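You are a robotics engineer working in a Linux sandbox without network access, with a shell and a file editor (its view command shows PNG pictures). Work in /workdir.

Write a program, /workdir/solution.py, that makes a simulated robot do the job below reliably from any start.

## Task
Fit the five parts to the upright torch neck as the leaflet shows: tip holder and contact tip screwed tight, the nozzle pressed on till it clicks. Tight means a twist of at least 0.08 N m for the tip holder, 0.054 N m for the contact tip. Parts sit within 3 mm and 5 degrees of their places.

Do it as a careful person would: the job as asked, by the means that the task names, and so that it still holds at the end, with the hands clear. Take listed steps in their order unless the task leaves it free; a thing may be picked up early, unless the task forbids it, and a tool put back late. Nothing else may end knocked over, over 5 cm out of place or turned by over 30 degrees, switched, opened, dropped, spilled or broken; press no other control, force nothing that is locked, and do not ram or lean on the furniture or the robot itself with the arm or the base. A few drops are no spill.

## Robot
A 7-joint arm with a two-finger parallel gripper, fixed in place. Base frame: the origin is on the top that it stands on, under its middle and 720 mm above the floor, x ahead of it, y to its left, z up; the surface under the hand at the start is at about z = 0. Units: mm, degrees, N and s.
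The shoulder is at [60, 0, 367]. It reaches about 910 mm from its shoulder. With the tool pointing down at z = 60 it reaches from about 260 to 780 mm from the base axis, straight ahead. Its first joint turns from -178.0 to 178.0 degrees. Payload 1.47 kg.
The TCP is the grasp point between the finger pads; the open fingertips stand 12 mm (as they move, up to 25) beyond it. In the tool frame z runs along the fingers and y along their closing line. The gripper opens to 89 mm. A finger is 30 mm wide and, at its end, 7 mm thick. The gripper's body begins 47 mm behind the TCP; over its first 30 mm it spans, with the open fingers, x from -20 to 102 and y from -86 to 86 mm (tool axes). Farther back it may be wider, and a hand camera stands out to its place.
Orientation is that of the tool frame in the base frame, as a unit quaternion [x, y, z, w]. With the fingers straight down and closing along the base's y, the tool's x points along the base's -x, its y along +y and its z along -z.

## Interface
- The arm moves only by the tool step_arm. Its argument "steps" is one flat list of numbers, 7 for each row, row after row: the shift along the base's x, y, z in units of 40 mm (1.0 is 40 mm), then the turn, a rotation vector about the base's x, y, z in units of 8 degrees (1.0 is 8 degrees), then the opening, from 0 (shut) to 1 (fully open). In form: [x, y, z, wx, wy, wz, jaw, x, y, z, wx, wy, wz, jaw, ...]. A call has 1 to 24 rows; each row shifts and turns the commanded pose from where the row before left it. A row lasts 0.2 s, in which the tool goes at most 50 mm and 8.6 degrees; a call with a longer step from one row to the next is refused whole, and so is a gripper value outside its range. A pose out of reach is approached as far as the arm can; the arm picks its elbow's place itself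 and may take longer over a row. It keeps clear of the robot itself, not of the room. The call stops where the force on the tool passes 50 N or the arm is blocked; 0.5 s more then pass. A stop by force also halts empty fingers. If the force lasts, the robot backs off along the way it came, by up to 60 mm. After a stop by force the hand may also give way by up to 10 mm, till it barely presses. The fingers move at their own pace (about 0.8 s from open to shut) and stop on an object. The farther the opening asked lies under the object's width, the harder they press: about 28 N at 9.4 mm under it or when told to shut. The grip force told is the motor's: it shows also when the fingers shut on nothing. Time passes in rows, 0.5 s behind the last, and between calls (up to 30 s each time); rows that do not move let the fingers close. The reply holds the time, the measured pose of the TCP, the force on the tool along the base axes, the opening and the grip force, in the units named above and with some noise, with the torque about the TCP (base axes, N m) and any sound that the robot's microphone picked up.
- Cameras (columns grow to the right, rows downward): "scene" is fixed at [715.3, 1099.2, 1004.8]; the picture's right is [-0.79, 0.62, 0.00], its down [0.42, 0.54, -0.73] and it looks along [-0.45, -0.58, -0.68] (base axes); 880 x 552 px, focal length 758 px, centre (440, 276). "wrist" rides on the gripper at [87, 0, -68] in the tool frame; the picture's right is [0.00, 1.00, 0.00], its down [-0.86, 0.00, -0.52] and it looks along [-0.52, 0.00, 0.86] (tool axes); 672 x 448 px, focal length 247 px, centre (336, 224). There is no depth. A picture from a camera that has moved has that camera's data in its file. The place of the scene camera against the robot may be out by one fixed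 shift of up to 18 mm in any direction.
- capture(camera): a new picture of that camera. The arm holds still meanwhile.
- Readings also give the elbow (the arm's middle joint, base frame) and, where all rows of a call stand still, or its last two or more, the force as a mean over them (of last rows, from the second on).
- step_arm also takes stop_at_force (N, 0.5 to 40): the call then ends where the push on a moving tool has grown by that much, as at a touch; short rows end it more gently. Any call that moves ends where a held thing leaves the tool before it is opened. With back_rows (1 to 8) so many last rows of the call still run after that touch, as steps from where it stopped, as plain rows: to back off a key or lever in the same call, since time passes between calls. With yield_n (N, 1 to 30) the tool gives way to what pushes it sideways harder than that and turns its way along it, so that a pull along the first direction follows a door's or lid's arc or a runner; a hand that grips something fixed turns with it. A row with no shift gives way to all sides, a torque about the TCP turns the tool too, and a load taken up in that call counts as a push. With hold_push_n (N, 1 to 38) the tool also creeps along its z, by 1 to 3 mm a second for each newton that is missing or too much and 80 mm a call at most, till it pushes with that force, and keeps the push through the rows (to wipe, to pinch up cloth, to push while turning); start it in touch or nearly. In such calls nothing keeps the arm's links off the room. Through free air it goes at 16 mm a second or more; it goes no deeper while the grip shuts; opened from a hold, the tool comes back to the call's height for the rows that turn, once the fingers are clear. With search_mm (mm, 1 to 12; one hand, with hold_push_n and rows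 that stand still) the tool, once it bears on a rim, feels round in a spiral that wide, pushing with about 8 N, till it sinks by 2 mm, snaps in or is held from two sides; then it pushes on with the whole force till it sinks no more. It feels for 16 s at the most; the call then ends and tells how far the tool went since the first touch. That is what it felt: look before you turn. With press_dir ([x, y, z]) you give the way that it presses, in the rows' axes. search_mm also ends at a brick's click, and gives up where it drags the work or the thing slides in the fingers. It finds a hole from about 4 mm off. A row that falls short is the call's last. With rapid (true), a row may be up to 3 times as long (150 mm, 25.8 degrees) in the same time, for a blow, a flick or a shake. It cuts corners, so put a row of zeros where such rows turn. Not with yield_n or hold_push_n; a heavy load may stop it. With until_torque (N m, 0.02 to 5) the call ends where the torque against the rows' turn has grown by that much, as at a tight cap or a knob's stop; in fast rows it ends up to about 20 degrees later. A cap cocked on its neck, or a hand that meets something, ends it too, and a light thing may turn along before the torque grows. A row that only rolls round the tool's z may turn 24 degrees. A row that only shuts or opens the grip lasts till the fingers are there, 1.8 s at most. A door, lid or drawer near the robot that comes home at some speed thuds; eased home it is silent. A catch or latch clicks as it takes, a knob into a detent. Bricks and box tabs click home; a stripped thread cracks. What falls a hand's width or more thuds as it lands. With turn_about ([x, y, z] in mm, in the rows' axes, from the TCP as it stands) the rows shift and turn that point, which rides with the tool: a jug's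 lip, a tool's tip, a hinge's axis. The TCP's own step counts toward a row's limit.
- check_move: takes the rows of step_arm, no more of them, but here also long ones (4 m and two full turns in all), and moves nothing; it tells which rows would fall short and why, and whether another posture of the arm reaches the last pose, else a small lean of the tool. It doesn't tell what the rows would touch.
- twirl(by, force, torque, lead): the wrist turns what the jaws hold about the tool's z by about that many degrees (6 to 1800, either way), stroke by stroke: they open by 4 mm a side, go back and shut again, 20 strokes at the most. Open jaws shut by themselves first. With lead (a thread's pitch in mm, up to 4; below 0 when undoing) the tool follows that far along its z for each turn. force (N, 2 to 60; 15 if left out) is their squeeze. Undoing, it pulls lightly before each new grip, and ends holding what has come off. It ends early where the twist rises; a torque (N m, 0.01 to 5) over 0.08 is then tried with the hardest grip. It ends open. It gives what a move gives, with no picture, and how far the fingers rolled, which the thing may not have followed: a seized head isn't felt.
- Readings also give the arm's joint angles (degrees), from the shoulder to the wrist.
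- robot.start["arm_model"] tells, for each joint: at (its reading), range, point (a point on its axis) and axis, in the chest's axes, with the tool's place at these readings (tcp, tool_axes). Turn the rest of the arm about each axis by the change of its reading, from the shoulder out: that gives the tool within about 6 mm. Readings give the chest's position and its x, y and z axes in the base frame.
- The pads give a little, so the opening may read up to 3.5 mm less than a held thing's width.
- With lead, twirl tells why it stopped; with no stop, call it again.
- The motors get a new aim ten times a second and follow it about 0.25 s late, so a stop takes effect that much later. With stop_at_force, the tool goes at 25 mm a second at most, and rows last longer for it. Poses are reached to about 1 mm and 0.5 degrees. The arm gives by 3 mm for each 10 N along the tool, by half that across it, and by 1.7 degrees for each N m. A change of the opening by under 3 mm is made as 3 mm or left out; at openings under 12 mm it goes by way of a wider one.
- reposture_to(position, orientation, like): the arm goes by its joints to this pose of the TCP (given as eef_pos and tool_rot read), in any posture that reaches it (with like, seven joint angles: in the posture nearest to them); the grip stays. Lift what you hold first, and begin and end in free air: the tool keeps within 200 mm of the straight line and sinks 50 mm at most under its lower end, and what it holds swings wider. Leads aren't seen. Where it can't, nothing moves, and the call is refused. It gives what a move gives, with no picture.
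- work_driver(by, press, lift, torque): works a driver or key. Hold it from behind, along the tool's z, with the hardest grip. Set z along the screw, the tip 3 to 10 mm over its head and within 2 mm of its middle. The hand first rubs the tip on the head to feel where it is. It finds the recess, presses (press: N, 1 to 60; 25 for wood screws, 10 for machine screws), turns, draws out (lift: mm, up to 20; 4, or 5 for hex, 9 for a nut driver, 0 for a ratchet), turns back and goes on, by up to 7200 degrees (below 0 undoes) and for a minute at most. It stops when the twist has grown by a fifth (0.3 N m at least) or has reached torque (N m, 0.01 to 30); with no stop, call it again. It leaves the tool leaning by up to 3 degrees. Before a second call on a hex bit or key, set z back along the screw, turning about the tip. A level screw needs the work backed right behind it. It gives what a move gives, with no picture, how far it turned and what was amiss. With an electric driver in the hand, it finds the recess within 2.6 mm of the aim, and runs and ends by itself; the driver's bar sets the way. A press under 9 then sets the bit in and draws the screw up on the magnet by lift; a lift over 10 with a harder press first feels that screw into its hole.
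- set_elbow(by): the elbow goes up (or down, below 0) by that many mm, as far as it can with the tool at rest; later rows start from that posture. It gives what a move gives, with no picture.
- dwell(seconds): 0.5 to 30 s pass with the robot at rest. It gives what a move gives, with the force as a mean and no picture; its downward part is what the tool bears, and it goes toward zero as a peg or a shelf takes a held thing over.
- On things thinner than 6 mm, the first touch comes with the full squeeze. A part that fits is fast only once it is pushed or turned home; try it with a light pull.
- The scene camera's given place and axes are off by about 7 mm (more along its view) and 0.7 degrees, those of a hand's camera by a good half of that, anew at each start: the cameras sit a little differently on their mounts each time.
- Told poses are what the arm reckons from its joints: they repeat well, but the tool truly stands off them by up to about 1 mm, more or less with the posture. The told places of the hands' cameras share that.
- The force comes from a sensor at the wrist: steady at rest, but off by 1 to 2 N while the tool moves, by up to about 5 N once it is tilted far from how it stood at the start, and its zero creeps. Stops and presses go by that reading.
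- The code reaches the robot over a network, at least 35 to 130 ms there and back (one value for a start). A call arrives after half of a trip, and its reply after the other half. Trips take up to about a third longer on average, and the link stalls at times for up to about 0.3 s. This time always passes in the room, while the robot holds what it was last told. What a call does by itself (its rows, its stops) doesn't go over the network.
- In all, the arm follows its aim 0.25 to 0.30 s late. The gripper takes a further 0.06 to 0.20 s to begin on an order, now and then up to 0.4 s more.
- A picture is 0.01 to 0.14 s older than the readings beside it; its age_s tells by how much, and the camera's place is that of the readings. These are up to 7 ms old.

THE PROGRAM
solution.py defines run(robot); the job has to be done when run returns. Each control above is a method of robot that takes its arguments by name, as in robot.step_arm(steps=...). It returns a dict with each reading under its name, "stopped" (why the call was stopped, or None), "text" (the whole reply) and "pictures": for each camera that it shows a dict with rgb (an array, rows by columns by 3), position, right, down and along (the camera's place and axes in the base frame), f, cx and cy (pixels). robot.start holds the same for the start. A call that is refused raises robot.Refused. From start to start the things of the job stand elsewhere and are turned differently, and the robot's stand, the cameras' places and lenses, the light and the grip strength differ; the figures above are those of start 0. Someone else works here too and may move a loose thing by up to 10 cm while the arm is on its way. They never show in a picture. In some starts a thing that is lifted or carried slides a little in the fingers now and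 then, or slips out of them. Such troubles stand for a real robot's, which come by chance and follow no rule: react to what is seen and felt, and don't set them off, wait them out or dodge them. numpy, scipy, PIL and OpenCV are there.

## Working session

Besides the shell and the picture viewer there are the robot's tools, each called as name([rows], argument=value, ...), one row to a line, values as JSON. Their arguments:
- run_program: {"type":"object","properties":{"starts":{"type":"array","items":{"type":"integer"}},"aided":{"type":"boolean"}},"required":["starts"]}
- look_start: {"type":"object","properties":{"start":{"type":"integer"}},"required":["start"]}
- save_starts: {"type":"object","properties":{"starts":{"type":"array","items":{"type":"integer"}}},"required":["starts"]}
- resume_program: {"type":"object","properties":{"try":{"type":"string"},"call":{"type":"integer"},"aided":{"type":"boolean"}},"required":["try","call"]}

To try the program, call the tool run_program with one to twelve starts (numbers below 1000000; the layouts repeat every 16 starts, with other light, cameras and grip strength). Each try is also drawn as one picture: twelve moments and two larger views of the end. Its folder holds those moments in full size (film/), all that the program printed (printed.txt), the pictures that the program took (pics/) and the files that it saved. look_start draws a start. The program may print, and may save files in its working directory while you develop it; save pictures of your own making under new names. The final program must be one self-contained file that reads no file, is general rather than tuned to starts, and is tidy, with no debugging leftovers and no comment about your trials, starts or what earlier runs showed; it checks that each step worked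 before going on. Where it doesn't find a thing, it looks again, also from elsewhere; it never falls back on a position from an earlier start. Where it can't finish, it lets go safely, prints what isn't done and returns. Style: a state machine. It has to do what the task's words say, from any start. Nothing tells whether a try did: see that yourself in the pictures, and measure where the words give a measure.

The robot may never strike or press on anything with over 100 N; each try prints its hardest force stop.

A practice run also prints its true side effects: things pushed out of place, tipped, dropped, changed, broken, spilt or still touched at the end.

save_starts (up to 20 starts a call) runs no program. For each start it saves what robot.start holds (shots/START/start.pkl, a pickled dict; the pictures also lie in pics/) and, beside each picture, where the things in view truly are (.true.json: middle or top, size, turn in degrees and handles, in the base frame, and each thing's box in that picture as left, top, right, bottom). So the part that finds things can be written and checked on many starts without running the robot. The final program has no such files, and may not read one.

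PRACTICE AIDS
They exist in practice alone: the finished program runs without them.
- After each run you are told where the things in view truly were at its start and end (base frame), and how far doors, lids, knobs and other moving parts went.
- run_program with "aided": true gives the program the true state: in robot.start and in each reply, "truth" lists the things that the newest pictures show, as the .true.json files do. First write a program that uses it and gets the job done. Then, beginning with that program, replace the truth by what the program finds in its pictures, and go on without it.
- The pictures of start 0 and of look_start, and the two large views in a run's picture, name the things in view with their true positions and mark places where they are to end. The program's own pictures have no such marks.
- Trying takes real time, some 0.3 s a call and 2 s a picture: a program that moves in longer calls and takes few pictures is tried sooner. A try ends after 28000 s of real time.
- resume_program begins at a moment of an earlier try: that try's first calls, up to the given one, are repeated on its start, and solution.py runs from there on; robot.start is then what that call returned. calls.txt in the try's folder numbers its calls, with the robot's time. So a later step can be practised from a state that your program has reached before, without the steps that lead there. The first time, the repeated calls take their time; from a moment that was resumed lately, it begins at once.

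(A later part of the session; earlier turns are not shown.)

```bash
cd /workdir; cat dev/src/5_job.py
```

```text
# ---------------------------------------------------------------- the job

class Job:
    """The state machine: each state does one step, checks it and returns the next state."""
    LOOK_OPENING = 60.0
    SETBACKS_PER_PART = 16
    MOVES_PER_PART = 20
    SEARCHES_IN_A_ROW = 6
    SPIRAL_WIDTHS = (3.0, 5.0, 7.0)             # for each attempt to feel a part onto the torch
    PRESS_FORCES = (10, 33, 33, 44, 44, 44)     # the most for each push on the nozzle

    def __init__(self, robot):
        self.robot = robot
        self.arm, self.room = Arm(robot), Room()
        self.planner = Planner(self.arm, self.room)
        self.mount, self.offset = np.zeros(6), np.zeros(3)
        self.calibrated = self.at_torch = False
        self.to_fit = list(PARTS)
        self.setbacks = self.moves = self.searches = self.misses = 0
        self.pose = self.held = self.held_width = None
        self.leads = []

    @property
    def part(self):
        return self.to_fit[0]

    def run(self):
        """Steps through the states. A refused move, or a picture that defeats the fitting, is a setback too."""
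        state = self.find_torch
        while state:
            try:
                state = state()
            except (Setback, self.robot.Refused, ValueError, cv2.error) as setback:
                if state in (self.give_up, self.finish):
                    print(f"The hand could not be taken clear: {setback}")
                    return
                print(f"{self.part.name}: {setback}")
                self.setbacks += 1
                if isinstance(setback, Snag):
                    self.planner.shunned.append(self.planner.last_posture)
                state = self.recover if self.setbacks <= self.SETBACKS_PER_PART else self.give_up

    # ------------------------------------------------------------ looking

    def look(self):
        """A wrist picture in which the hand is masked."""
        view = View(self.robot.capture(camera="wrist")["pictures"]["wrist"])
        view.correct(self.mount, self.offset)
        view.hide([self.arm.position + box_points(box, 100) @ self.arm.rotation.T
                   for box in finger_boxes(self.arm.width) + [PALM]])
        return view

    def look_at_bench(self):
        view = self.look()
        view.hide(self.room.fixed_solids() + self.room.torch_solids())
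        self.room.carve(view)
        return view

    def tour(self, centre, height, back, twist=0):
        """Takes the camera to four sides of a place in turn."""
        self.arm.jaws(self.LOOK_OPENING)
        toward = heading_of(SHOULDER - centre)
        for offset in np.array([-135, -45, 45, 135]) * (1 if self.arm.joints[6] > 0 else -1) + twist:
            heading = toward + offset
            options = [(up / 20, at_height(centre, height + up) - back * level(heading), tool(heading))
                       for up in (0, 50, 100)]
            reach = self.planner.choose(options, self.LOOK_OPENING, approach=0, need=22)
            if reach:
                self.planner.travel(reach)
                yield self.look()

    def viewpoint(self, pose, earlier):
        """A reach from which the camera has a close, free view of the pose, unlike that in the earlier views."""
        options = []
        for heading, height, ahead in itertools.product(range(0, 360, 20), (0, 40, 90, 160), (0, 45, 90, -40)):
            position = at_height(pose.centre, max(80, 2 * pose.centre[2] + 45) + height) + ahead * level(heading)
            options.append((height / 10 + abs(ahead) / 15, position, tool(heading)))
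        cameras = np.array([position + rotation @ CAMERA_PLACE for _, position, rotation in options])
        sight = self.room.distance(np.linspace(cameras, pose.centre + 0.35 * (cameras - pose.centre), 8)).min(0)
        extras = np.maximum(25 - sight, 0)
        for view in earlier:
            apart = np.degrees(np.arccos(unit(cameras - pose.centre) @ unit(view.place - pose.centre)))
            extras += np.maximum(38 - apart, 0) * (1.0 if view is earlier[-1] else 0.3)
        options = [(cost + extra, *rest) for (cost, *rest), extra in zip(options, extras)]
        return self.planner.choose(options, self.LOOK_OPENING, approach=0, need=15)

    # ------------------------------------------------------------ states: getting to know the place

    def find_torch(self):
        for way in (None, 0, 55, -55):
            if way is not None:
                position = at_height(SHOULDER + 450 * level(way), 380)
                reach = self.planner.choose([(0, position, tool(way + 180))], FULL_OPENING, approach=0, need=20)
                if reach is None:
                    continue
                self.planner.travel(reach)
            for camera in ("scene", "wrist"):
                score, place = spot_neck(View(self.robot.capture(camera=camera)["pictures"][camera]))
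                if score > 0.5:
                    self.room.neck = place
                    return self.measure_room
        raise Setback("the torch neck is not to be seen")

    def measure_room(self):
        room, twist = self.room, (0, 20, -20)[self.setbacks % 3]
        high = list(self.tour(room.neck, 335, 60, twist))
        places = [place for score, place in map(spot_neck, high) if score > 0.4]
        if len(places) < 2:
            raise Setback("the torch neck is not where it seemed to be")
        room.neck = np.median(places, 0)
        self.place_furniture(high, [])
        low, offsets = [], []
        for view in self.tour(room.neck, 165, 0, twist):
            low.append(view)
            offsets.append(view.told_place - self.arm.position - self.arm.rotation @ CAMERA_PLACE)
        if len(low) < 4:
            raise Setback("the torch neck cannot be seen from all sides")
        self.offset = np.mean(offsets, 0) * [1, 1, 0]
        self.mount = calibrate(high + low, room.neck, self.offset)
        _, neck = match(low, NECK, [NECK.standing(room.neck, NECK.home)], 10)
        neck, misfit = refine(low, NECK, neck, [[3, 0, 0, 0, 0, 0], [0, 3, 0, 0, 0, 0], [0, 0, 1, 0, 0, 0]])
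        if misfit > 0.7:
            raise Setback("the torch neck's outline does not fit")
        room.neck = at_height(neck.centre, 0)
        self.place_furniture(high, low)
        self.calibrated = True
        return self.search

    def place_furniture(self, high, low):
        leaflet = fit_leaflet(high, self.room.neck)
        if leaflet is None:
            raise Setback("the leaflet is not to be seen")
        self.room.furnish(fit_plate(high + low, self.room.neck), leaflet)

    def search(self):
        """Maps the bench afresh and lists where the part may be; each failure widens the search."""
        room = self.room
        if self.searches == self.SEARCHES_IN_A_ROW:
            return self.give_up
        room.filled = None
        views = list(self.tour(room.neck, 250, 50, twist=(0, 25, -25)[self.searches % 3]))
        if self.searches > 1:
            way = heading_of(room.neck - SHOULDER) + (90, -90, 0, 180)[(self.searches - 2) % 4]
            views += self.tour(room.neck + 170 * level(way), 300, 0)
        room.forget_loose_things()
        for view in views:
            view.hide(room.fixed_solids() + room.torch_solids())
            view.hide_expanses()
            room.carve(view)
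        self.searches += 1
        self.leads = [pose for score, pose in room.candidates(self.part, views)[:self.searches] if score > 0.35]
        return self.inspect

    def inspect(self):
        """Looks closely at the next lead from two sides, or more if need be, to learn just how the part lies."""
        if not self.leads:
            print(f"{self.part.name}: not found")
            return self.retake if self.moves and self.searches in (2, 4) else self.search
        pose, views = self.leads.pop(0), []
        self.arm.jaws(self.LOOK_OPENING)
        while len(views) < 4:
            reach = self.viewpoint(pose, views)
            if reach is None:
                break
            self.planner.travel(reach)
            views.append(self.look_at_bench())
            score, pose, sureness = self.room.identify(views[-3:], self.part, pose.centre, 25)
            if score < 0.45:
                break
            if len(views) > 1 and score > 0.65 - 0.03 * len(views) and (sureness >= 1 or len(views) == 4):
                self.pose, self.leads, self.searches = pose, [], 0
                self.room.leave_out(self.part, pose)
                return self.take
        return self.inspect

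    # ------------------------------------------------------------ states: getting the part upright in the hand

    def take(self):
        """Takes the part to fit it if it stands, else to stand it up, else to move it to where there is room."""
        part, pose, planner = self.part, self.pose, self.planner
        self.moves += 1
        if self.moves > self.MOVES_PER_PART:
            return self.give_up
        last_resort = self.draw_out if box_distance(at_height(pose.centre, PLATFORM[4]), PLATFORM) < 50 else self.shove
        if self.misses >= 2:
            return last_resort
        width, floor = 2 * part.radius, self.room.perch_height(part, pose)
        if self.room.on_bench(part, pose):
            grasps = top_grasps(part, pose) if pose.upright else roll_over_grasps(part, pose)
            approach = 70 if part is NOZZLE and not pose.lying else 45
            for play in (18, 12):
                reach = planner.choose(grasps, width + play, approach, need=3, limit=25)
                if reach:
                    self.grasp(reach, width)
                    return self.carry_to_torch if pose.upright else self.roll_over
        for play, need in ((16, 4), (12, 2.5), (7, 1.5), (7, 0)):
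            ways = [(any_grasps(part, pose, width + play, floor), width)]
            if pose.lying:
                ways.append((end_grasps(part, pose, floor), part.length))
            for grasps, span in ways:
                reach = planner.choose(grasps, span + play, approach=50, need=need, limit=np.inf if need < 2 else 20)
                if reach:
                    self.grasp(reach, span)
                    return self.move_aside
        return last_resort

    def draw_out(self):
        """Reaches in low for a part at the rim of the robot's platform, and draws it out over the bench."""
        arm, part, pose, planner = self.arm, self.part, self.pose, self.planner
        self.misses = 0
        for heading in self.room.ways_in(pose.centre):
            stroke, (options, opening) = 85 * level(heading), low_pinches(part, pose, heading)
            options = [(cost, position - stroke, rotation) for cost, position, rotation in options]
            reach = planner.choose(options, opening, 40, need=1.5, onward=np.linspace(stroke / 4, stroke, 4))
            if reach:
                break
        else:
            return self.shove
        planner.barred.append(reach)
        arm.jaws(opening)
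        planner.travel(reach)
        if arm.lower(reach.position[2] + 8, step=2.5) or arm.lower(reach.position[2], step=0.8):
            if arm.position[2] > reach.position[2] + 2.5:
                raise Snag("the fingers met something on the way down")
            arm.rise(2)
        outside = arm.aim
        if arm.rows(outside + stroke, step=3, stop_at_force=6.0):
            arm.rows(outside + stroke, step=3, stop_at_force=6.0)
        arm.jaws(0.0)
        if arm.rows(outside + UP, step=5):
            arm.rows(outside + UP, step=5)
        arm.jaws(min(opening + 10, FULL_OPENING))
        arm.rise(reach.approach)
        self.leads = [Pose(pose.centre - stroke, pose.axis)]
        return self.inspect

    def shove(self):
        """Pushes a part that cannot be taken where it lies out into the open, with the shut fingers."""
        arm, part, pose, planner = self.arm, self.part, self.pose, self.planner
        self.misses = 0
        long, short = (self.room.ways_out(part, pose, length) for length in (48, 22))
        for stroke, limit in [(stroke, 25) for stroke in long] + [(stroke, np.inf) for stroke in long + short]:
            options = pushes(part, pose, unit(stroke), self.room.perch_height(part, pose))
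            reach = planner.choose(options, 0, 50, need=1.5, limit=limit, onward=np.linspace(stroke / 3, stroke, 3))
            if reach:
                break
        else:
            planner.barred = []
            raise Setback("there is no way to get at it")
        planner.barred.append(reach)
        arm.jaws(0.0)
        planner.travel(reach)
        if arm.lower(reach.position[2] + 12, step=2.5) or arm.lower(reach.position[2], step=0.8):
            if arm.position[2] > reach.position[2] + 1.5:
                raise Snag("the fingers met something on the way down")
            arm.rise(1)
        arm.rows(arm.aim + stroke, step=2.5, stop_at_force=6.0)
        arm.line(arm.position - 2 * unit(stroke))
        arm.rise(reach.approach)
        self.leads = [Pose(pose.centre + stroke, pose.axis)]
        return self.inspect

    def grasp(self, reach, span):
        """Takes a last look from over the part, goes down to it, shuts the fingers and lifts it."""
        arm, part, room = self.arm, self.part, self.room
        self.planner.travel(reach)
        arm.jaws(reach.opening)
        views, was = [self.look_at_bench()], self.pose
        turns = (0, -4, 4, -8, 8) if was.lying else (0,)
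        score, pose = match(views, part, [Pose(was.centre, turn(angle * UP) @ was.axis) for angle in turns], 14)
        if score < 0.4:
            raise Setback("it is no longer where it was")
        pose, _ = room.fit(views, part, pose)
        swivel = turn((heading_of(pose.axis) - heading_of(was.axis)) * was.lying * UP)
        position = at_height(pose.centre + swivel @ (reach.position - was.centre), reach.position[2])
        rotation = swivel @ reach.rotation
        before, after = self.planner.hand_gaps(np.array([reach.position, position]),
                                               np.array([reach.rotation, rotation]), reach.opening)
        if after < min(0.5, before - 1.5):
            raise Setback("it has shifted toward something else")

        self.misses += 1
        self.planner.barred.append(reach)
        arm.line(position + reach.approach * UP, rotation)
        blocked = arm.lower(position[2] + 7, step=2.5) or arm.lower(position[2] - 2 * pose.lying, step=0.8)
        if blocked and arm.position[2] > position[2] + 2.5:
            raise Snag("the fingers met something on the way down")
        if blocked:
            arm.rise(0.5 + fingertip(span) - fingertip(reach.opening))
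        if not self.shut_on(span):
            raise Snag(f"the fingers shut to {arm.width} mm, which is not its width")
        self.misses, self.planner.barred = 0, []
        self.hold(pose)
        arm.rise(reach.approach)
        self.check_grip()

    def shut_on(self, span):
        self.arm.jaws(0.0)
        return -3.5 < self.arm.width - span < max(2, 0.06 * span)

    def hold(self, pose):
        self.held, self.held_width = in_hand(pose, self.arm.position, self.arm.rotation), self.arm.width
        self.planner.load = self.held_points()

    def held_points(self):
        return np.concatenate(self.part.solids(self.held, 8))

    def empty_hand(self):
        self.held, self.planner.load = None, np.empty((0, 3))

    def check_grip(self):
        if not self.arm.gripping:
            raise Setback("it slipped out of the fingers")
        if abs(self.arm.width - self.held_width) > Arm.WIDTH_PLAY:
            raise Setback("it has shifted in the fingers")

    def free_places(self):
        """Places on the bench with room round them, and a cost for each."""
        room = self.room
        inland = cv2.distanceTransform(room.bench_area().view(np.uint8), cv2.DIST_L2, 5)[::14, ::14] * room.CELL
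        places = room.cells[::14, ::14][inland > 70]
        gaps, headroom = room.distance(places + 3 * UP), room.distance(places + 160 * UP)
        out = np.linalg.norm((places - SHOULDER)[:, :2], axis=1)
        costs = (np.linalg.norm((places - self.arm.position)[:, :2], axis=1) / 60 + np.maximum(75 - gaps, 0) / 5
                 + np.maximum(130 - headroom, 0) / 10 + np.maximum(220 - inland[inland > 70], 0) / 15
                 + np.maximum(abs(out - 490) - 70, 0) / 15)
        fit = (gaps > 30) & (out > 330) & (out < 680)
        return list(zip(costs[fit], places[fit]))

    def resting_position(self, place, rotation):
        """Where the TCP is when the held part, its middle over the place, touches the bench."""
        return at_height(place - rotation @ self.held.centre, -(self.held_points() @ rotation[2]).min())

    def roll_over(self):
        options = []
        for cost, place in self.free_places():
            toward = round(heading_of(SHOULDER - place))
            for offset in (-45, 45, -60, 60, -30, 30):
                rotation = tool(toward + offset, ROLL_OVER_TILTS[1])
                options.append((cost, self.resting_position(place, rotation), rotation))
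        return self.set_down(options)

    def move_aside(self):
        """Sets the part down flat or on end, much as it was taken, but turned so that it is easy to roll over."""
        axis = self.arm.aim_rotation @ self.held.axis
        square = unit(axis * ([1, 1, 0] if abs(axis[2]) < 0.7 else UP))
        options, levelled = [], turn(np.degrees(np.cross(axis, square))) @ self.arm.aim_rotation
        for cost, place in self.free_places():
            for angle in range(0, 360, 30):
                rotation = turn(angle * UP) @ levelled
                facing = (rotation @ self.held.axis) @ unit((place - SHOULDER) * [1, 1, 0])
                options.append((cost + 4 * (1 - facing), self.resting_position(place, rotation), rotation))
        return self.set_down(options)

    def set_down(self, options):
        """Takes the part to the best of these places and lowers it till it bears, however it sits in the fingers."""
        arm = self.arm
        approach = 45 + (self.held_points() @ arm.rotation[2]).min() - (self.planner.load @ arm.rotation[2]).min()
        reach = self.planner.choose(options, min(arm.width + 16, FULL_OPENING), approach, need=6)
        if reach is None:
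            raise Setback("there is no place to set it down")
        self.planner.travel(reach)
        self.check_grip()
        if not (arm.lower(reach.position[2] + 8, step=2.5) or arm.lower(reach.position[2] - 25, step=0.6)):
            raise Setback("it did not meet the bench")
        self.leads = [in_room(self.held, reach.position, arm.rotation)]
        self.let_go(max(reach.opening, min(2 * self.part.radius + 16, arm.width + 24)))
        arm.rise(45 + self.part.length / 2)
        return self.inspect

    def let_go(self, opening):
        self.arm.jaws(opening)
        self.empty_hand()

    # ------------------------------------------------------------ states: fitting the part

    def over_torch(self, rotation, height):
        """The TCP's position that puts the held part's lower end on the torch's axis at this height."""
        return at_height(self.room.neck, height) - rotation @ self.lower_end()

    def lower_end(self):
        return self.held.centre - self.part.length / 2 * self.held.axis

    def end_height(self):
        return (self.arm.position + self.arm.rotation @ self.lower_end())[2]

    def go_over_torch(self, position_for):
        toward = round(heading_of(SHOULDER - self.room.neck))
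        rotations = [(abs(offset) / 30, tool(toward + offset)) for offset in range(-90, 91, 30)]
        options = [(cost, position_for(rotation), rotation) for cost, rotation in rotations]
        reach = self.planner.choose(options, 2 * self.part.radius, approach=15, need=3)
        if reach is None:
            raise Setback("the hand cannot get over the torch")
        self.planner.travel(reach)
        if self.arm.lower(reach.position[2], step=3):
            raise Setback("the torch was met higher up than it should be")

    def look_at_hold(self, slides):
        """Sees how far the part has slid in the fingers; tells whether it could be made out."""
        pose = measure_slide(self.look(), self.part, in_room(self.held, self.arm.position, self.arm.rotation), slides)
        if pose:
            self.hold(pose)
        return pose is not None

    def carry_to_torch(self):
        self.at_torch = True
        self.go_over_torch(lambda rotation: self.over_torch(rotation, self.room.torch_top + 14))
        return self.slip_on

    def slip_on(self):
        """Lowers the part onto the torch, feeling for the way in where it meets a rim."""
        arm, part = self.arm, self.part
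        rotation, clear = tool(arm.heading), self.room.torch_top + 14
        for width in self.SPIRAL_WIDTHS:
            arm.line(at_height(arm.aim, self.over_torch(rotation, clear)[2]))
            self.check_grip()
            self.look_at_hold(range(-6, 7, 2))
            arm.line(self.over_torch(rotation, clear - 2), rotation)
            arm.lower(self.over_torch(rotation, part.rim + 3)[2], step=2.5)
            goal = part.entered if part is NOZZLE else part.seat + min(5, 0.4 * (part.rim - part.seat))
            last_height = np.inf
            while True:
                arm.lower(self.over_torch(rotation, part.seat - 7)[2], step=0.8)
                self.check_grip()
                height = self.end_height()
                if height < goal:
                    return self.fasten
                if height > last_height - 1.5:
                    break
                arm.feel_for_hole(width)
                goal, last_height = part.entered if part.pitch else goal, height
        raise Setback("it does not go onto the torch")

    def fasten(self):
        return self.screw if self.part.pitch else self.press if self.part is NOZZLE else self.release

    def back_off(self):
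        """Opens the fingers and lifts them clear of the part on the torch."""
        top = max(self.room.torch_top, self.part.seat + self.part.length)
        self.let_go(2 * self.part.radius + 16)
        self.arm.line(at_height(self.arm.aim, top + fingertip(0) + 14))
        self.arm.line(at_height(self.room.neck, top + fingertip(0) + 14))

    def seen_in_place(self):
        """Whether the part, which only has to rest on the torch, is seen there from above."""
        part = self.part
        self.arm.jaws(self.LOOK_OPENING)
        view, pose = self.look(), part.standing(self.room.neck, part.home)
        side = np.concatenate([part.circle(pose, height, part.radius) for height in np.linspace(*part.grip, 7)[1:-1]])
        facing = unit((side - pose.centre) * [1, 1, 0]) @ unit((view.place - pose.centre) * [1, 1, 0]) > 0.6
        return view.share("white" if part is RING else part.colour, side[facing]) > 0.6

    def release(self):
        self.back_off()
        if not self.seen_in_place():
            raise Setback("it is not to be seen in its place")
        return self.next_part

    def screw(self):
        """Starts the thread, centres the hand on the torch, and turns on until the part is tight."""
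        arm, part = self.arm, self.part
        self.empty_hand()
        goal, enough, twist = 1.55 * part.twist, 1.25 * part.twist, 0.0
        arm.twirl(by=150, force=20, torque=goal, lead=part.pitch)
        arm.line(at_height(self.room.neck, part.seat + part.hold - 0.5), tool(arm.heading))
        for _ in range(4):
            if arm.twirl(by=1440, force=20, torque=goal, lead=part.pitch):
                twist = arm.tighten(goal)
            if twist >= enough:
                break
        self.back_off()
        if twist < enough:
            raise Setback(f"it did not come tight ({twist:.3f} N m)")
        print(f"{part.name}: tightened with {twist:.3f} N m")
        return self.check_height

    def press(self):
        """Pushes the nozzle on till it clicks, with the palm on its top; grips at right angles set it straight."""
        arm, part, neck = self.arm, self.part, self.room.neck
        self.empty_hand()
        home = part.home + part.length - PALM_DEPTH
        headings = (arm.heading + 90 * np.sign(arm.joints[6] + 0.01), arm.heading)
        arm.line(at_height(neck, arm.aim[2]), tool(arm.heading))
        arm.lower(arm.aim[2] - 25, step=0.8)
        for heading, limit in zip(itertools.cycle(headings), self.PRESS_FORCES):
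            was_home = arm.clicked
            arm.jaws(2 * part.radius + 10)
            arm.line(at_height(neck, arm.aim[2] + 2), tool(heading))
            arm.lower(home - 3, step=1.2)
            if not self.shut_on(2 * part.radius) or arm.position[2] > home + part.entered - part.home:
                raise Setback("it is not on the torch")
            arm.push(neck, 8 if was_home else limit, home - 4)
            if was_home:
                break
        self.back_off()
        if not arm.clicked:
            raise Setback("it did not click")
        return self.check_height

    def check_height(self):
        """Feels for the top of the fastened part with the shut fingers."""
        arm, top = self.arm, self.part.home + self.part.length
        arm.jaws(0.0)
        arm.lower(top + fingertip(0) - 6, step=0.8)
        proud = arm.position[2] - fingertip(0) - top
        arm.rise(15)
        if not -4 < proud < 2.3:
            raise Setback(f"it sits {proud:.1f} mm off its place")
        return self.next_part

    def next_part(self):
        part = self.to_fit.pop(0)
        print(f"{part.name}: fitted")
        self.room.torch_top = max(self.room.torch_top, part.home + part.length)
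        self.setbacks = self.moves = self.searches = 0
        self.at_torch = self.arm.clicked = False
        return self.search if self.to_fit else self.finish

    # ------------------------------------------------------------ states: trouble and the end

    def recover(self):
        """Gets the hand into free air, then puts down what it holds or goes after the part again."""
        arm, part = self.arm, self.part
        arm.rows(arm.position, rest=2)
        near_torch = self.calibrated and np.linalg.norm((arm.position - self.room.neck)[:2]) < 40
        try_torch, self.at_torch = near_torch and self.at_torch, False
        if arm.gripping and (self.held is None or try_torch and part is NOZZLE and self.end_height() < part.entered):
            arm.jaws(min(arm.width + 12, FULL_OPENING))
        if not self.calibrated:
            return self.find_torch
        sag = 0.0
        if arm.gripping:
            sag = 0.75 * part.length if abs(arm.width - self.held_width) > Arm.WIDTH_PLAY else 10.0
            self.planner.load = np.r_[self.held_points(), self.held_points() - sag * arm.rotation[2]]
            self.held_width = arm.width
        else:
            self.empty_hand()
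        clear = at_height(arm.aim, max(arm.aim[2], (part.clear if near_torch else 90) + sag))
        if arm.rows(clear, rest=3):
            arm.rows(clear, rest=3)
        if not arm.gripping:
            self.empty_hand()
        return self.move_aside if self.held else self.retake if try_torch else self.search

    def retake(self):
        """Feels whether the part is on the torch after all, and if so goes on from there."""
        arm, part = self.arm, self.part
        self.go_over_torch(lambda _: at_height(self.room.neck, part.clear))
        if part.seat == part.home and self.seen_in_place():
            return self.next_part
        arm.jaws(2 * part.radius + 24)
        lowest = part.home + part.length - PALM_DEPTH - 2 if part is NOZZLE else part.seat + part.hold
        if arm.lower(lowest, step=2.0) != (part is NOZZLE) or not self.shut_on(2 * part.radius):
            self.back_off()
            return self.search
        self.at_torch = True
        if part is NOZZLE:
            self.hold(part.standing(self.room.neck, arm.position[2] + PALM_DEPTH - part.length))
        else:
            self.hold(part.standing(self.room.neck, part.seat))
            if not self.look_at_hold(np.arange(part.home - 2, part.rim + 6, 2) - part.seat):
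                self.hold(part.standing(self.room.neck, part.rim))
        seated = self.end_height() < (part.entered if part is NOZZLE else part.seat + 1.2)
        return self.fasten if seated else self.slip_on

    def give_up(self):
        """Tells what is left, and sets down what is held, clear of the torch."""
        arm = self.arm
        print("Not done: " + ", ".join(part.name for part in self.to_fit))
        if arm.gripping:
            if np.linalg.norm((arm.position - self.room.neck)[:2]) < 110:
                arm.rows(at_height(arm.aim, max(arm.aim[2], self.part.clear)))
                arm.rows(at_height(self.room.neck - 130 * self.room.wall[0], arm.aim[2]))
            with contextlib.suppress(Setback):
                arm.lower(10, step=2.5)
            self.let_go(min(arm.width + 16, FULL_OPENING))
        return self.finish

    def finish(self):
        self.arm.rows(at_height(self.arm.aim, max(self.arm.aim[2], 300)))
        if not self.to_fit:
            print("All five parts are fitted.")


def run(robot):
    Job(robot).run()
```

```bash
cd /workdir; cat dev/src/1_base.py
```

```text
"""Builds up a welding torch's head: ring, tip holder, diffuser, contact tip and nozzle.

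Lengths are in mm, angles in degrees, forces in N and twists in N m, all in the base frame.
"""
import contextlib
import functools
import itertools
from typing import NamedTuple

import cv2
import numpy as np
from scipy.optimize import least_squares
from scipy.spatial.transform import Rotation

UP = np.array([0.0, 0.0, 1.0])


class Setback(Exception):
    """A step did not go as planned; the job may go on after a fresh look."""


class Snag(Setback):
    """A setback that may come from how the arm went about it, so that another way is to be preferred."""


# ---------------------------------------------------------------- geometry

def level(heading):
    """The level unit vector with this heading."""
    return np.array([np.cos(np.radians(heading)), np.sin(np.radians(heading)), 0.0])


def heading_of(vector):
    return float(np.degrees(np.arctan2(vector[1], vector[0])))


def at_height(point, z):
    return np.array([point[0], point[1], z], float)


def turn(rotvec):
    return Rotation.from_rotvec(rotvec, degrees=True).as_matrix()


def unit(vectors):
    return vectors / (np.linalg.norm(vectors, axis=-1, keepdims=True) + 1e-9)


def across(axis):
    """Two unit vectors square to the axis; the first one is level."""
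    first = unit(np.cross(UP, axis)) if abs(axis[2]) < 0.999 else unit(np.cross([0, 1.0, 0], axis))
    return first, np.cross(axis, first)


@functools.lru_cache(maxsize=4096)
def tool(heading, tilt=0.0, roll=0.0):
    """Fingers down, the camera looking toward `heading`; `tilt` raises the camera."""
    return turn([0, 0, heading]) @ turn([roll, 0, 0]) @ turn([0, 180 + tilt, 0])


def box_points(box, spacing):
    """Points on the faces of the box (x0, x1, y0, y1, z0, z1)."""
    ticks = [np.linspace(a, b, int(np.ceil((b - a) / spacing)) + 1) for a, b in zip(box[::2], box[1::2])]
    points = np.array(list(itertools.product(*ticks)))
    return points[((points == box[::2]) | (points == box[1::2])).any(1)]


def box_distance(points, box):
    gaps = np.maximum(np.array(box[::2]) - points, points - np.array(box[1::2]))
    return np.linalg.norm(np.maximum(gaps, 0), axis=-1) + np.minimum(gaps.max(-1), 0)


def post_distance(points, centre, radius, top):
    side = np.hypot(points[..., 0] - centre[0], points[..., 1] - centre[1]) - radius
    above = points[..., 2] - top
    return np.hypot(np.maximum(side, 0), np.maximum(above, 0)) + np.minimum(np.maximum(side, above), 0)


# ---------------------------------------------------------------- the parts

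class Pose(NamedTuple):
    """A round thing's middle, and its axis from the end that goes down to the end that goes up."""
    centre: np.ndarray
    axis: np.ndarray

    @property
    def lying(self):
        return abs(self.axis[2]) < 0.7

    @property
    def upright(self):
        return self.axis[2] >= 0.7

    def reversed(self):
        return Pose(self.centre, -self.axis)


class Part(NamedTuple):
    name: str
    colour: str
    pieces: tuple           # convex stretches of the outline, as (height, radius) pairs
    bore: float = 0.0       # radius of the hole that one can see through
    two_way: bool = False   # either end may go down
    mirrors: bool = False   # when it stands, its side takes on the bench's colour
    grip: tuple = (0, 0)    # the stretch that the pads can hold
    hold: float = 0.0       # the TCP over the lower end, when held from above
    rim: float = 0.0        # height at which the lower end meets the torch when it is off centre
    seat: float = 0.0       # height at which the lower end comes to rest
    home: float = 0.0       # height of the lower end when it is fitted
    pitch: float = 0.0      # of its thread
    twist: float = 0.0      # the least at which it counts as tight

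    @property
    def length(self):
        return self.pieces[-1][-1][0]

    @property
    def radius(self):
        return max(radius for piece in self.pieces for _, radius in piece)

    @property
    def entered(self):
        """Height under which the lower end has surely found its way onto the torch."""
        return self.rim - min(0.3 * (self.rim - self.seat), 4)

    @property
    def clear(self):
        """Height of the TCP at which the fingers are clear of the part even if it rests on the rim."""
        return self.rim + self.length + 35

    def standing(self, place, floor=0.0):
        return Pose(at_height(place, floor + self.length / 2), UP)

    def circle(self, pose, height, radius, count=36):
        first, second = across(pose.axis)
        angles = np.linspace(0, 2 * np.pi, count, endpoint=False)[:, None]
        middle = pose.centre + (height - self.length / 2) * pose.axis
        return middle + radius * (np.cos(angles) * first + np.sin(angles) * second)

    def solids(self, pose, count=36):
        """One cloud of points for each convex piece."""
        return [np.concatenate([self.circle(pose, *ring, count) for ring in piece]) for piece in self.pieces]


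RING = Part("insulating ring", "grey", (((0, 14), (12, 14)),), bore=11.3, two_way=True,
            grip=(0, 12), hold=27, rim=111, seat=85, home=85)
HOLDER = Part("tip holder", "brass", (((0, 7.2), (0.8, 7.9), (28, 7.9)),), bore=4,
              grip=(0, 28), hold=33, rim=120, seat=115.5, home=111, pitch=1.5, twist=0.08)
DIFFUSER = Part("gas diffuser", "pink", (((0, 11), (20, 11)),), bore=8.5, two_way=True,
                grip=(0, 20), hold=28, rim=139, seat=111, home=111)
TIP = Part("contact tip", "copper", (((0, 3.1), (0.6, 3.6), (7, 3.6)), ((6.2, 5.9), (24.5, 5.9), (33, 3.8))),
           grip=(6.2, 24.5), hold=35, rim=139, seat=136.5, home=132.8, pitch=1.25, twist=0.054)
NOZZLE = Part("gas nozzle", "grey", (((0, 13), (1, 14), (44, 14), (72, 11)),), bore=9, mirrors=True,
              grip=(0, 44), hold=42, rim=131, seat=105, home=97)
PARTS = (RING, HOLDER, DIFFUSER, TIP, NOZZLE)

NECK = Part("torch neck", "brass", (((0, 10.8), (25, 10.8), (26, 9.9)), ((25, 4.5), (34, 4.5), (35, 3.6))),
            home=85)
PLATE_TOP = 8.0
PLATE = (-60, 60, -45, 45, -10, PLATE_TOP)
BOLT_PLACE, BOLT_RADIUS, BOLT_TOP = (48, 33), 5.5, 12      # one in each corner of the plate
PEDESTAL = (-26, 26, -27, 27, 0, 43)
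PEDESTAL_SCREWS = (-19, 19, -31, 31, 0, 21)
PLATFORM = (-140, 137, -118, 222, 66, 101)
LEAFLET_HALF_WIDTH, LEAFLET_FOOT, LEAFLET_RIDGE, LEAFLET_HEIGHT = 210, 96, -47, 265


# ---------------------------------------------------------------- the robot's shape

LINKS = np.array([[60, 0, 367], [60, 0, 367], [60, 0, 660], [112.5, 0, 660],
                  [35, 0, 1002.5], [35, 0, 1002.5], [-41, 0, 1099.5], [-41, 0, 1249.3]])
SHOULDER = LINKS[0]
LOWEST = np.array([-170, -110, -170, 5, -168, -85, -166.0])
HIGHEST = np.array([170, 112, 170, 160, 168, 170, 166.0])
WRIST_FLIP = 163.0
FULL_OPENING = 89.0
PAD_HALF_WIDTH = 15.0
CAMERA_PLACE = np.array([87.0, 0.0, -68.0])
CAMERA_BODY = (68, 102, -18, 18, -90, -47)
PALM_DEPTH = 46.5
PALM = (-21, 21, -55, 55, -90, -PALM_DEPTH)
HAND_BACK = (-38, 38, -50, 50, -150, -90)
HAND_COLLAR = (-56, -56, -24, 24, -96, -80)


def forward(joints):
    """Places and frames of the seven joints and of the tool, for rows of joint angles."""
    angles = np.radians(joints)
    frame, place = np.tile(np.eye(3), (len(angles), 1, 1)), np.tile(SHOULDER, (len(angles), 1))
    places, frames = np.empty((len(angles), 8, 3)), np.empty((len(angles), 8, 3, 3))
    for j in range(7):
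        cos, sin = np.cos(angles[:, j, None]), np.sin(angles[:, j, None])
        a, b = (2, 0) if j % 2 else (0, 1)
        frame[:, :, a], frame[:, :, b] = (cos * frame[:, :, a] + sin * frame[:, :, b],
                                          cos * frame[:, :, b] - sin * frame[:, :, a])
        places[:, j], frames[:, j] = place, frame
        place = place + frame @ (LINKS[j + 1] - LINKS[j])
    places[:, 7], frames[:, 7] = place, frame * [-1, -1, 1]
    return places, frames


def inverse(positions, rotations, seeds):
    """Joint angles near the seeds for these tool poses, and which of them reach theirs within the joints' ranges."""
    joints = np.array(seeds, float)
    weight = np.tile([1, 1, 0.3, 1, 1, 1, 1.0], (len(joints), 1))
    for _ in range(45):
        places, frames = forward(joints)
        slip = Rotation.from_matrix(rotations @ frames[:, 7].transpose(0, 2, 1)).as_rotvec()
        error = np.c_[(positions - places[:, 7]) / 300, slip]
        size = np.linalg.norm(error, axis=1)
        if size.max() < 1e-4:
            break
        axes = np.stack([frames[:, j, :, 1 if j % 2 else 2] for j in range(7)], 1)
        rates = np.concatenate([np.cross(axes, places[:, 7:] - places[:, :7]) / 300, axes], 2) * weight[..., None]
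        damped = rates.transpose(0, 2, 1) @ rates + np.eye(6) * (1e-4 + 0.02 * size ** 2)[:, None, None]
        step = np.degrees(rates @ np.linalg.solve(damped, error[..., None]))[..., 0] * weight
        joints += step * np.minimum(1, 25 / (abs(step).max(1, keepdims=True) + 1e-9))
        joints[:, 4] = np.clip(joints[:, 4], -WRIST_FLIP, WRIST_FLIP)
        weight[:, 4] = np.where(abs(joints[:, 4]) == WRIST_FLIP, 0.02, 1)
    return joints, (size < 2e-3) & ((joints > LOWEST) & (joints < HIGHEST)).all(1)


def seed_postures(positions, rotations):
    """Five ways to hold the wrist for each pose, as starting points for `inverse`."""
    seeds = np.array([[heading_of(position - SHOULDER), 25, 0, 120, roll, bend, 0]
                      for position in positions
                      for roll, bend in ((0, 30), (85, 65), (-85, 65), (150, 30), (-150, 30))], float)
    missing = forward(seeds)[1][:, 7].transpose(0, 2, 1) @ np.repeat(rotations, 5, 0)
    seeds[:, 6] = np.degrees(np.arctan2(missing[:, 1, 0] - missing[:, 0, 1], missing[:, 0, 0] + missing[:, 1, 1]))
    return seeds


def in_between(route, spacing):
    """Postures along a route of postures, no more than `spacing` degrees apart."""
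    legs = [np.linspace(a, b, 2 + int(abs(b - a).max() / spacing))[1:] for a, b in zip(route, route[1:])]
    return np.concatenate([[route[0]], *legs])


def awkwardness(joints):
    """How far these postures are from an upright elbow and from easy joint angles."""
    strain = np.maximum(abs(joints[:, [3, 6]]) - [150, 140], 0) @ [0.6, 0.3]
    return 0.3 * abs(joints[:, 2]) + 0.04 * abs(joints[:, 4]) + 0.1 * np.maximum(-joints[:, 5], 0) + strain


def arm_balls(joints):
    """Middles and radii of balls that cover the forearm and the wrist."""
    places, frames = forward(joints)
    forearm = [places[:, 4] - back * frames[:, 4, :, 2] for back in (0, 70, 140, 210, 280)]
    wrist = [places[:, 6] - back * frames[:, 6, :, 2] for back in (0, 50, 97)]
    return np.stack(forearm + wrist + [places[:, 3]], 1), np.array([85, 85, 75, 60, 60, 46, 48, 56, 85])


def fingertip(opening):
    """How far the fingertips stand beyond the TCP."""
    return np.sqrt(55 ** 2 - (opening / 2 - 9) ** 2) - 29.9


def finger_boxes(opening):
    half, end = opening / 2, fingertip(opening)
    boxes = [(-15, 15, half, half + 7.5, end - 20, end),
             (-15, 15, half, half + 13, end - 38, end - 20),
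             (-17, 17, half + 1, half + 25, end - 52, end - 38),
             (-17, 17, min(half + 2, 16), half + 40, -90, end - 52)]
    return boxes + [(x0, x1, -y1, -y0, z0, z1) for x0, x1, y0, y1, z0, z1 in boxes]


@functools.lru_cache(maxsize=None)
def hand_points(opening):
    """Points on the hand in tool axes, and the extra room for each; those with none may come down on the bench."""
    fingers = [box_points(box, 7.5 if box[5] > -5 else 14) for box in finger_boxes(opening)]
    body = [box_points(box, 24) for box in (PALM, HAND_BACK, CAMERA_BODY, HAND_COLLAR)]
    points = np.concatenate(fingers + body)
    return points, np.where((points[:, 2] < -PALM_DEPTH) & (points[:, 0] > HAND_COLLAR[0]), 5.0, 0.0)
```

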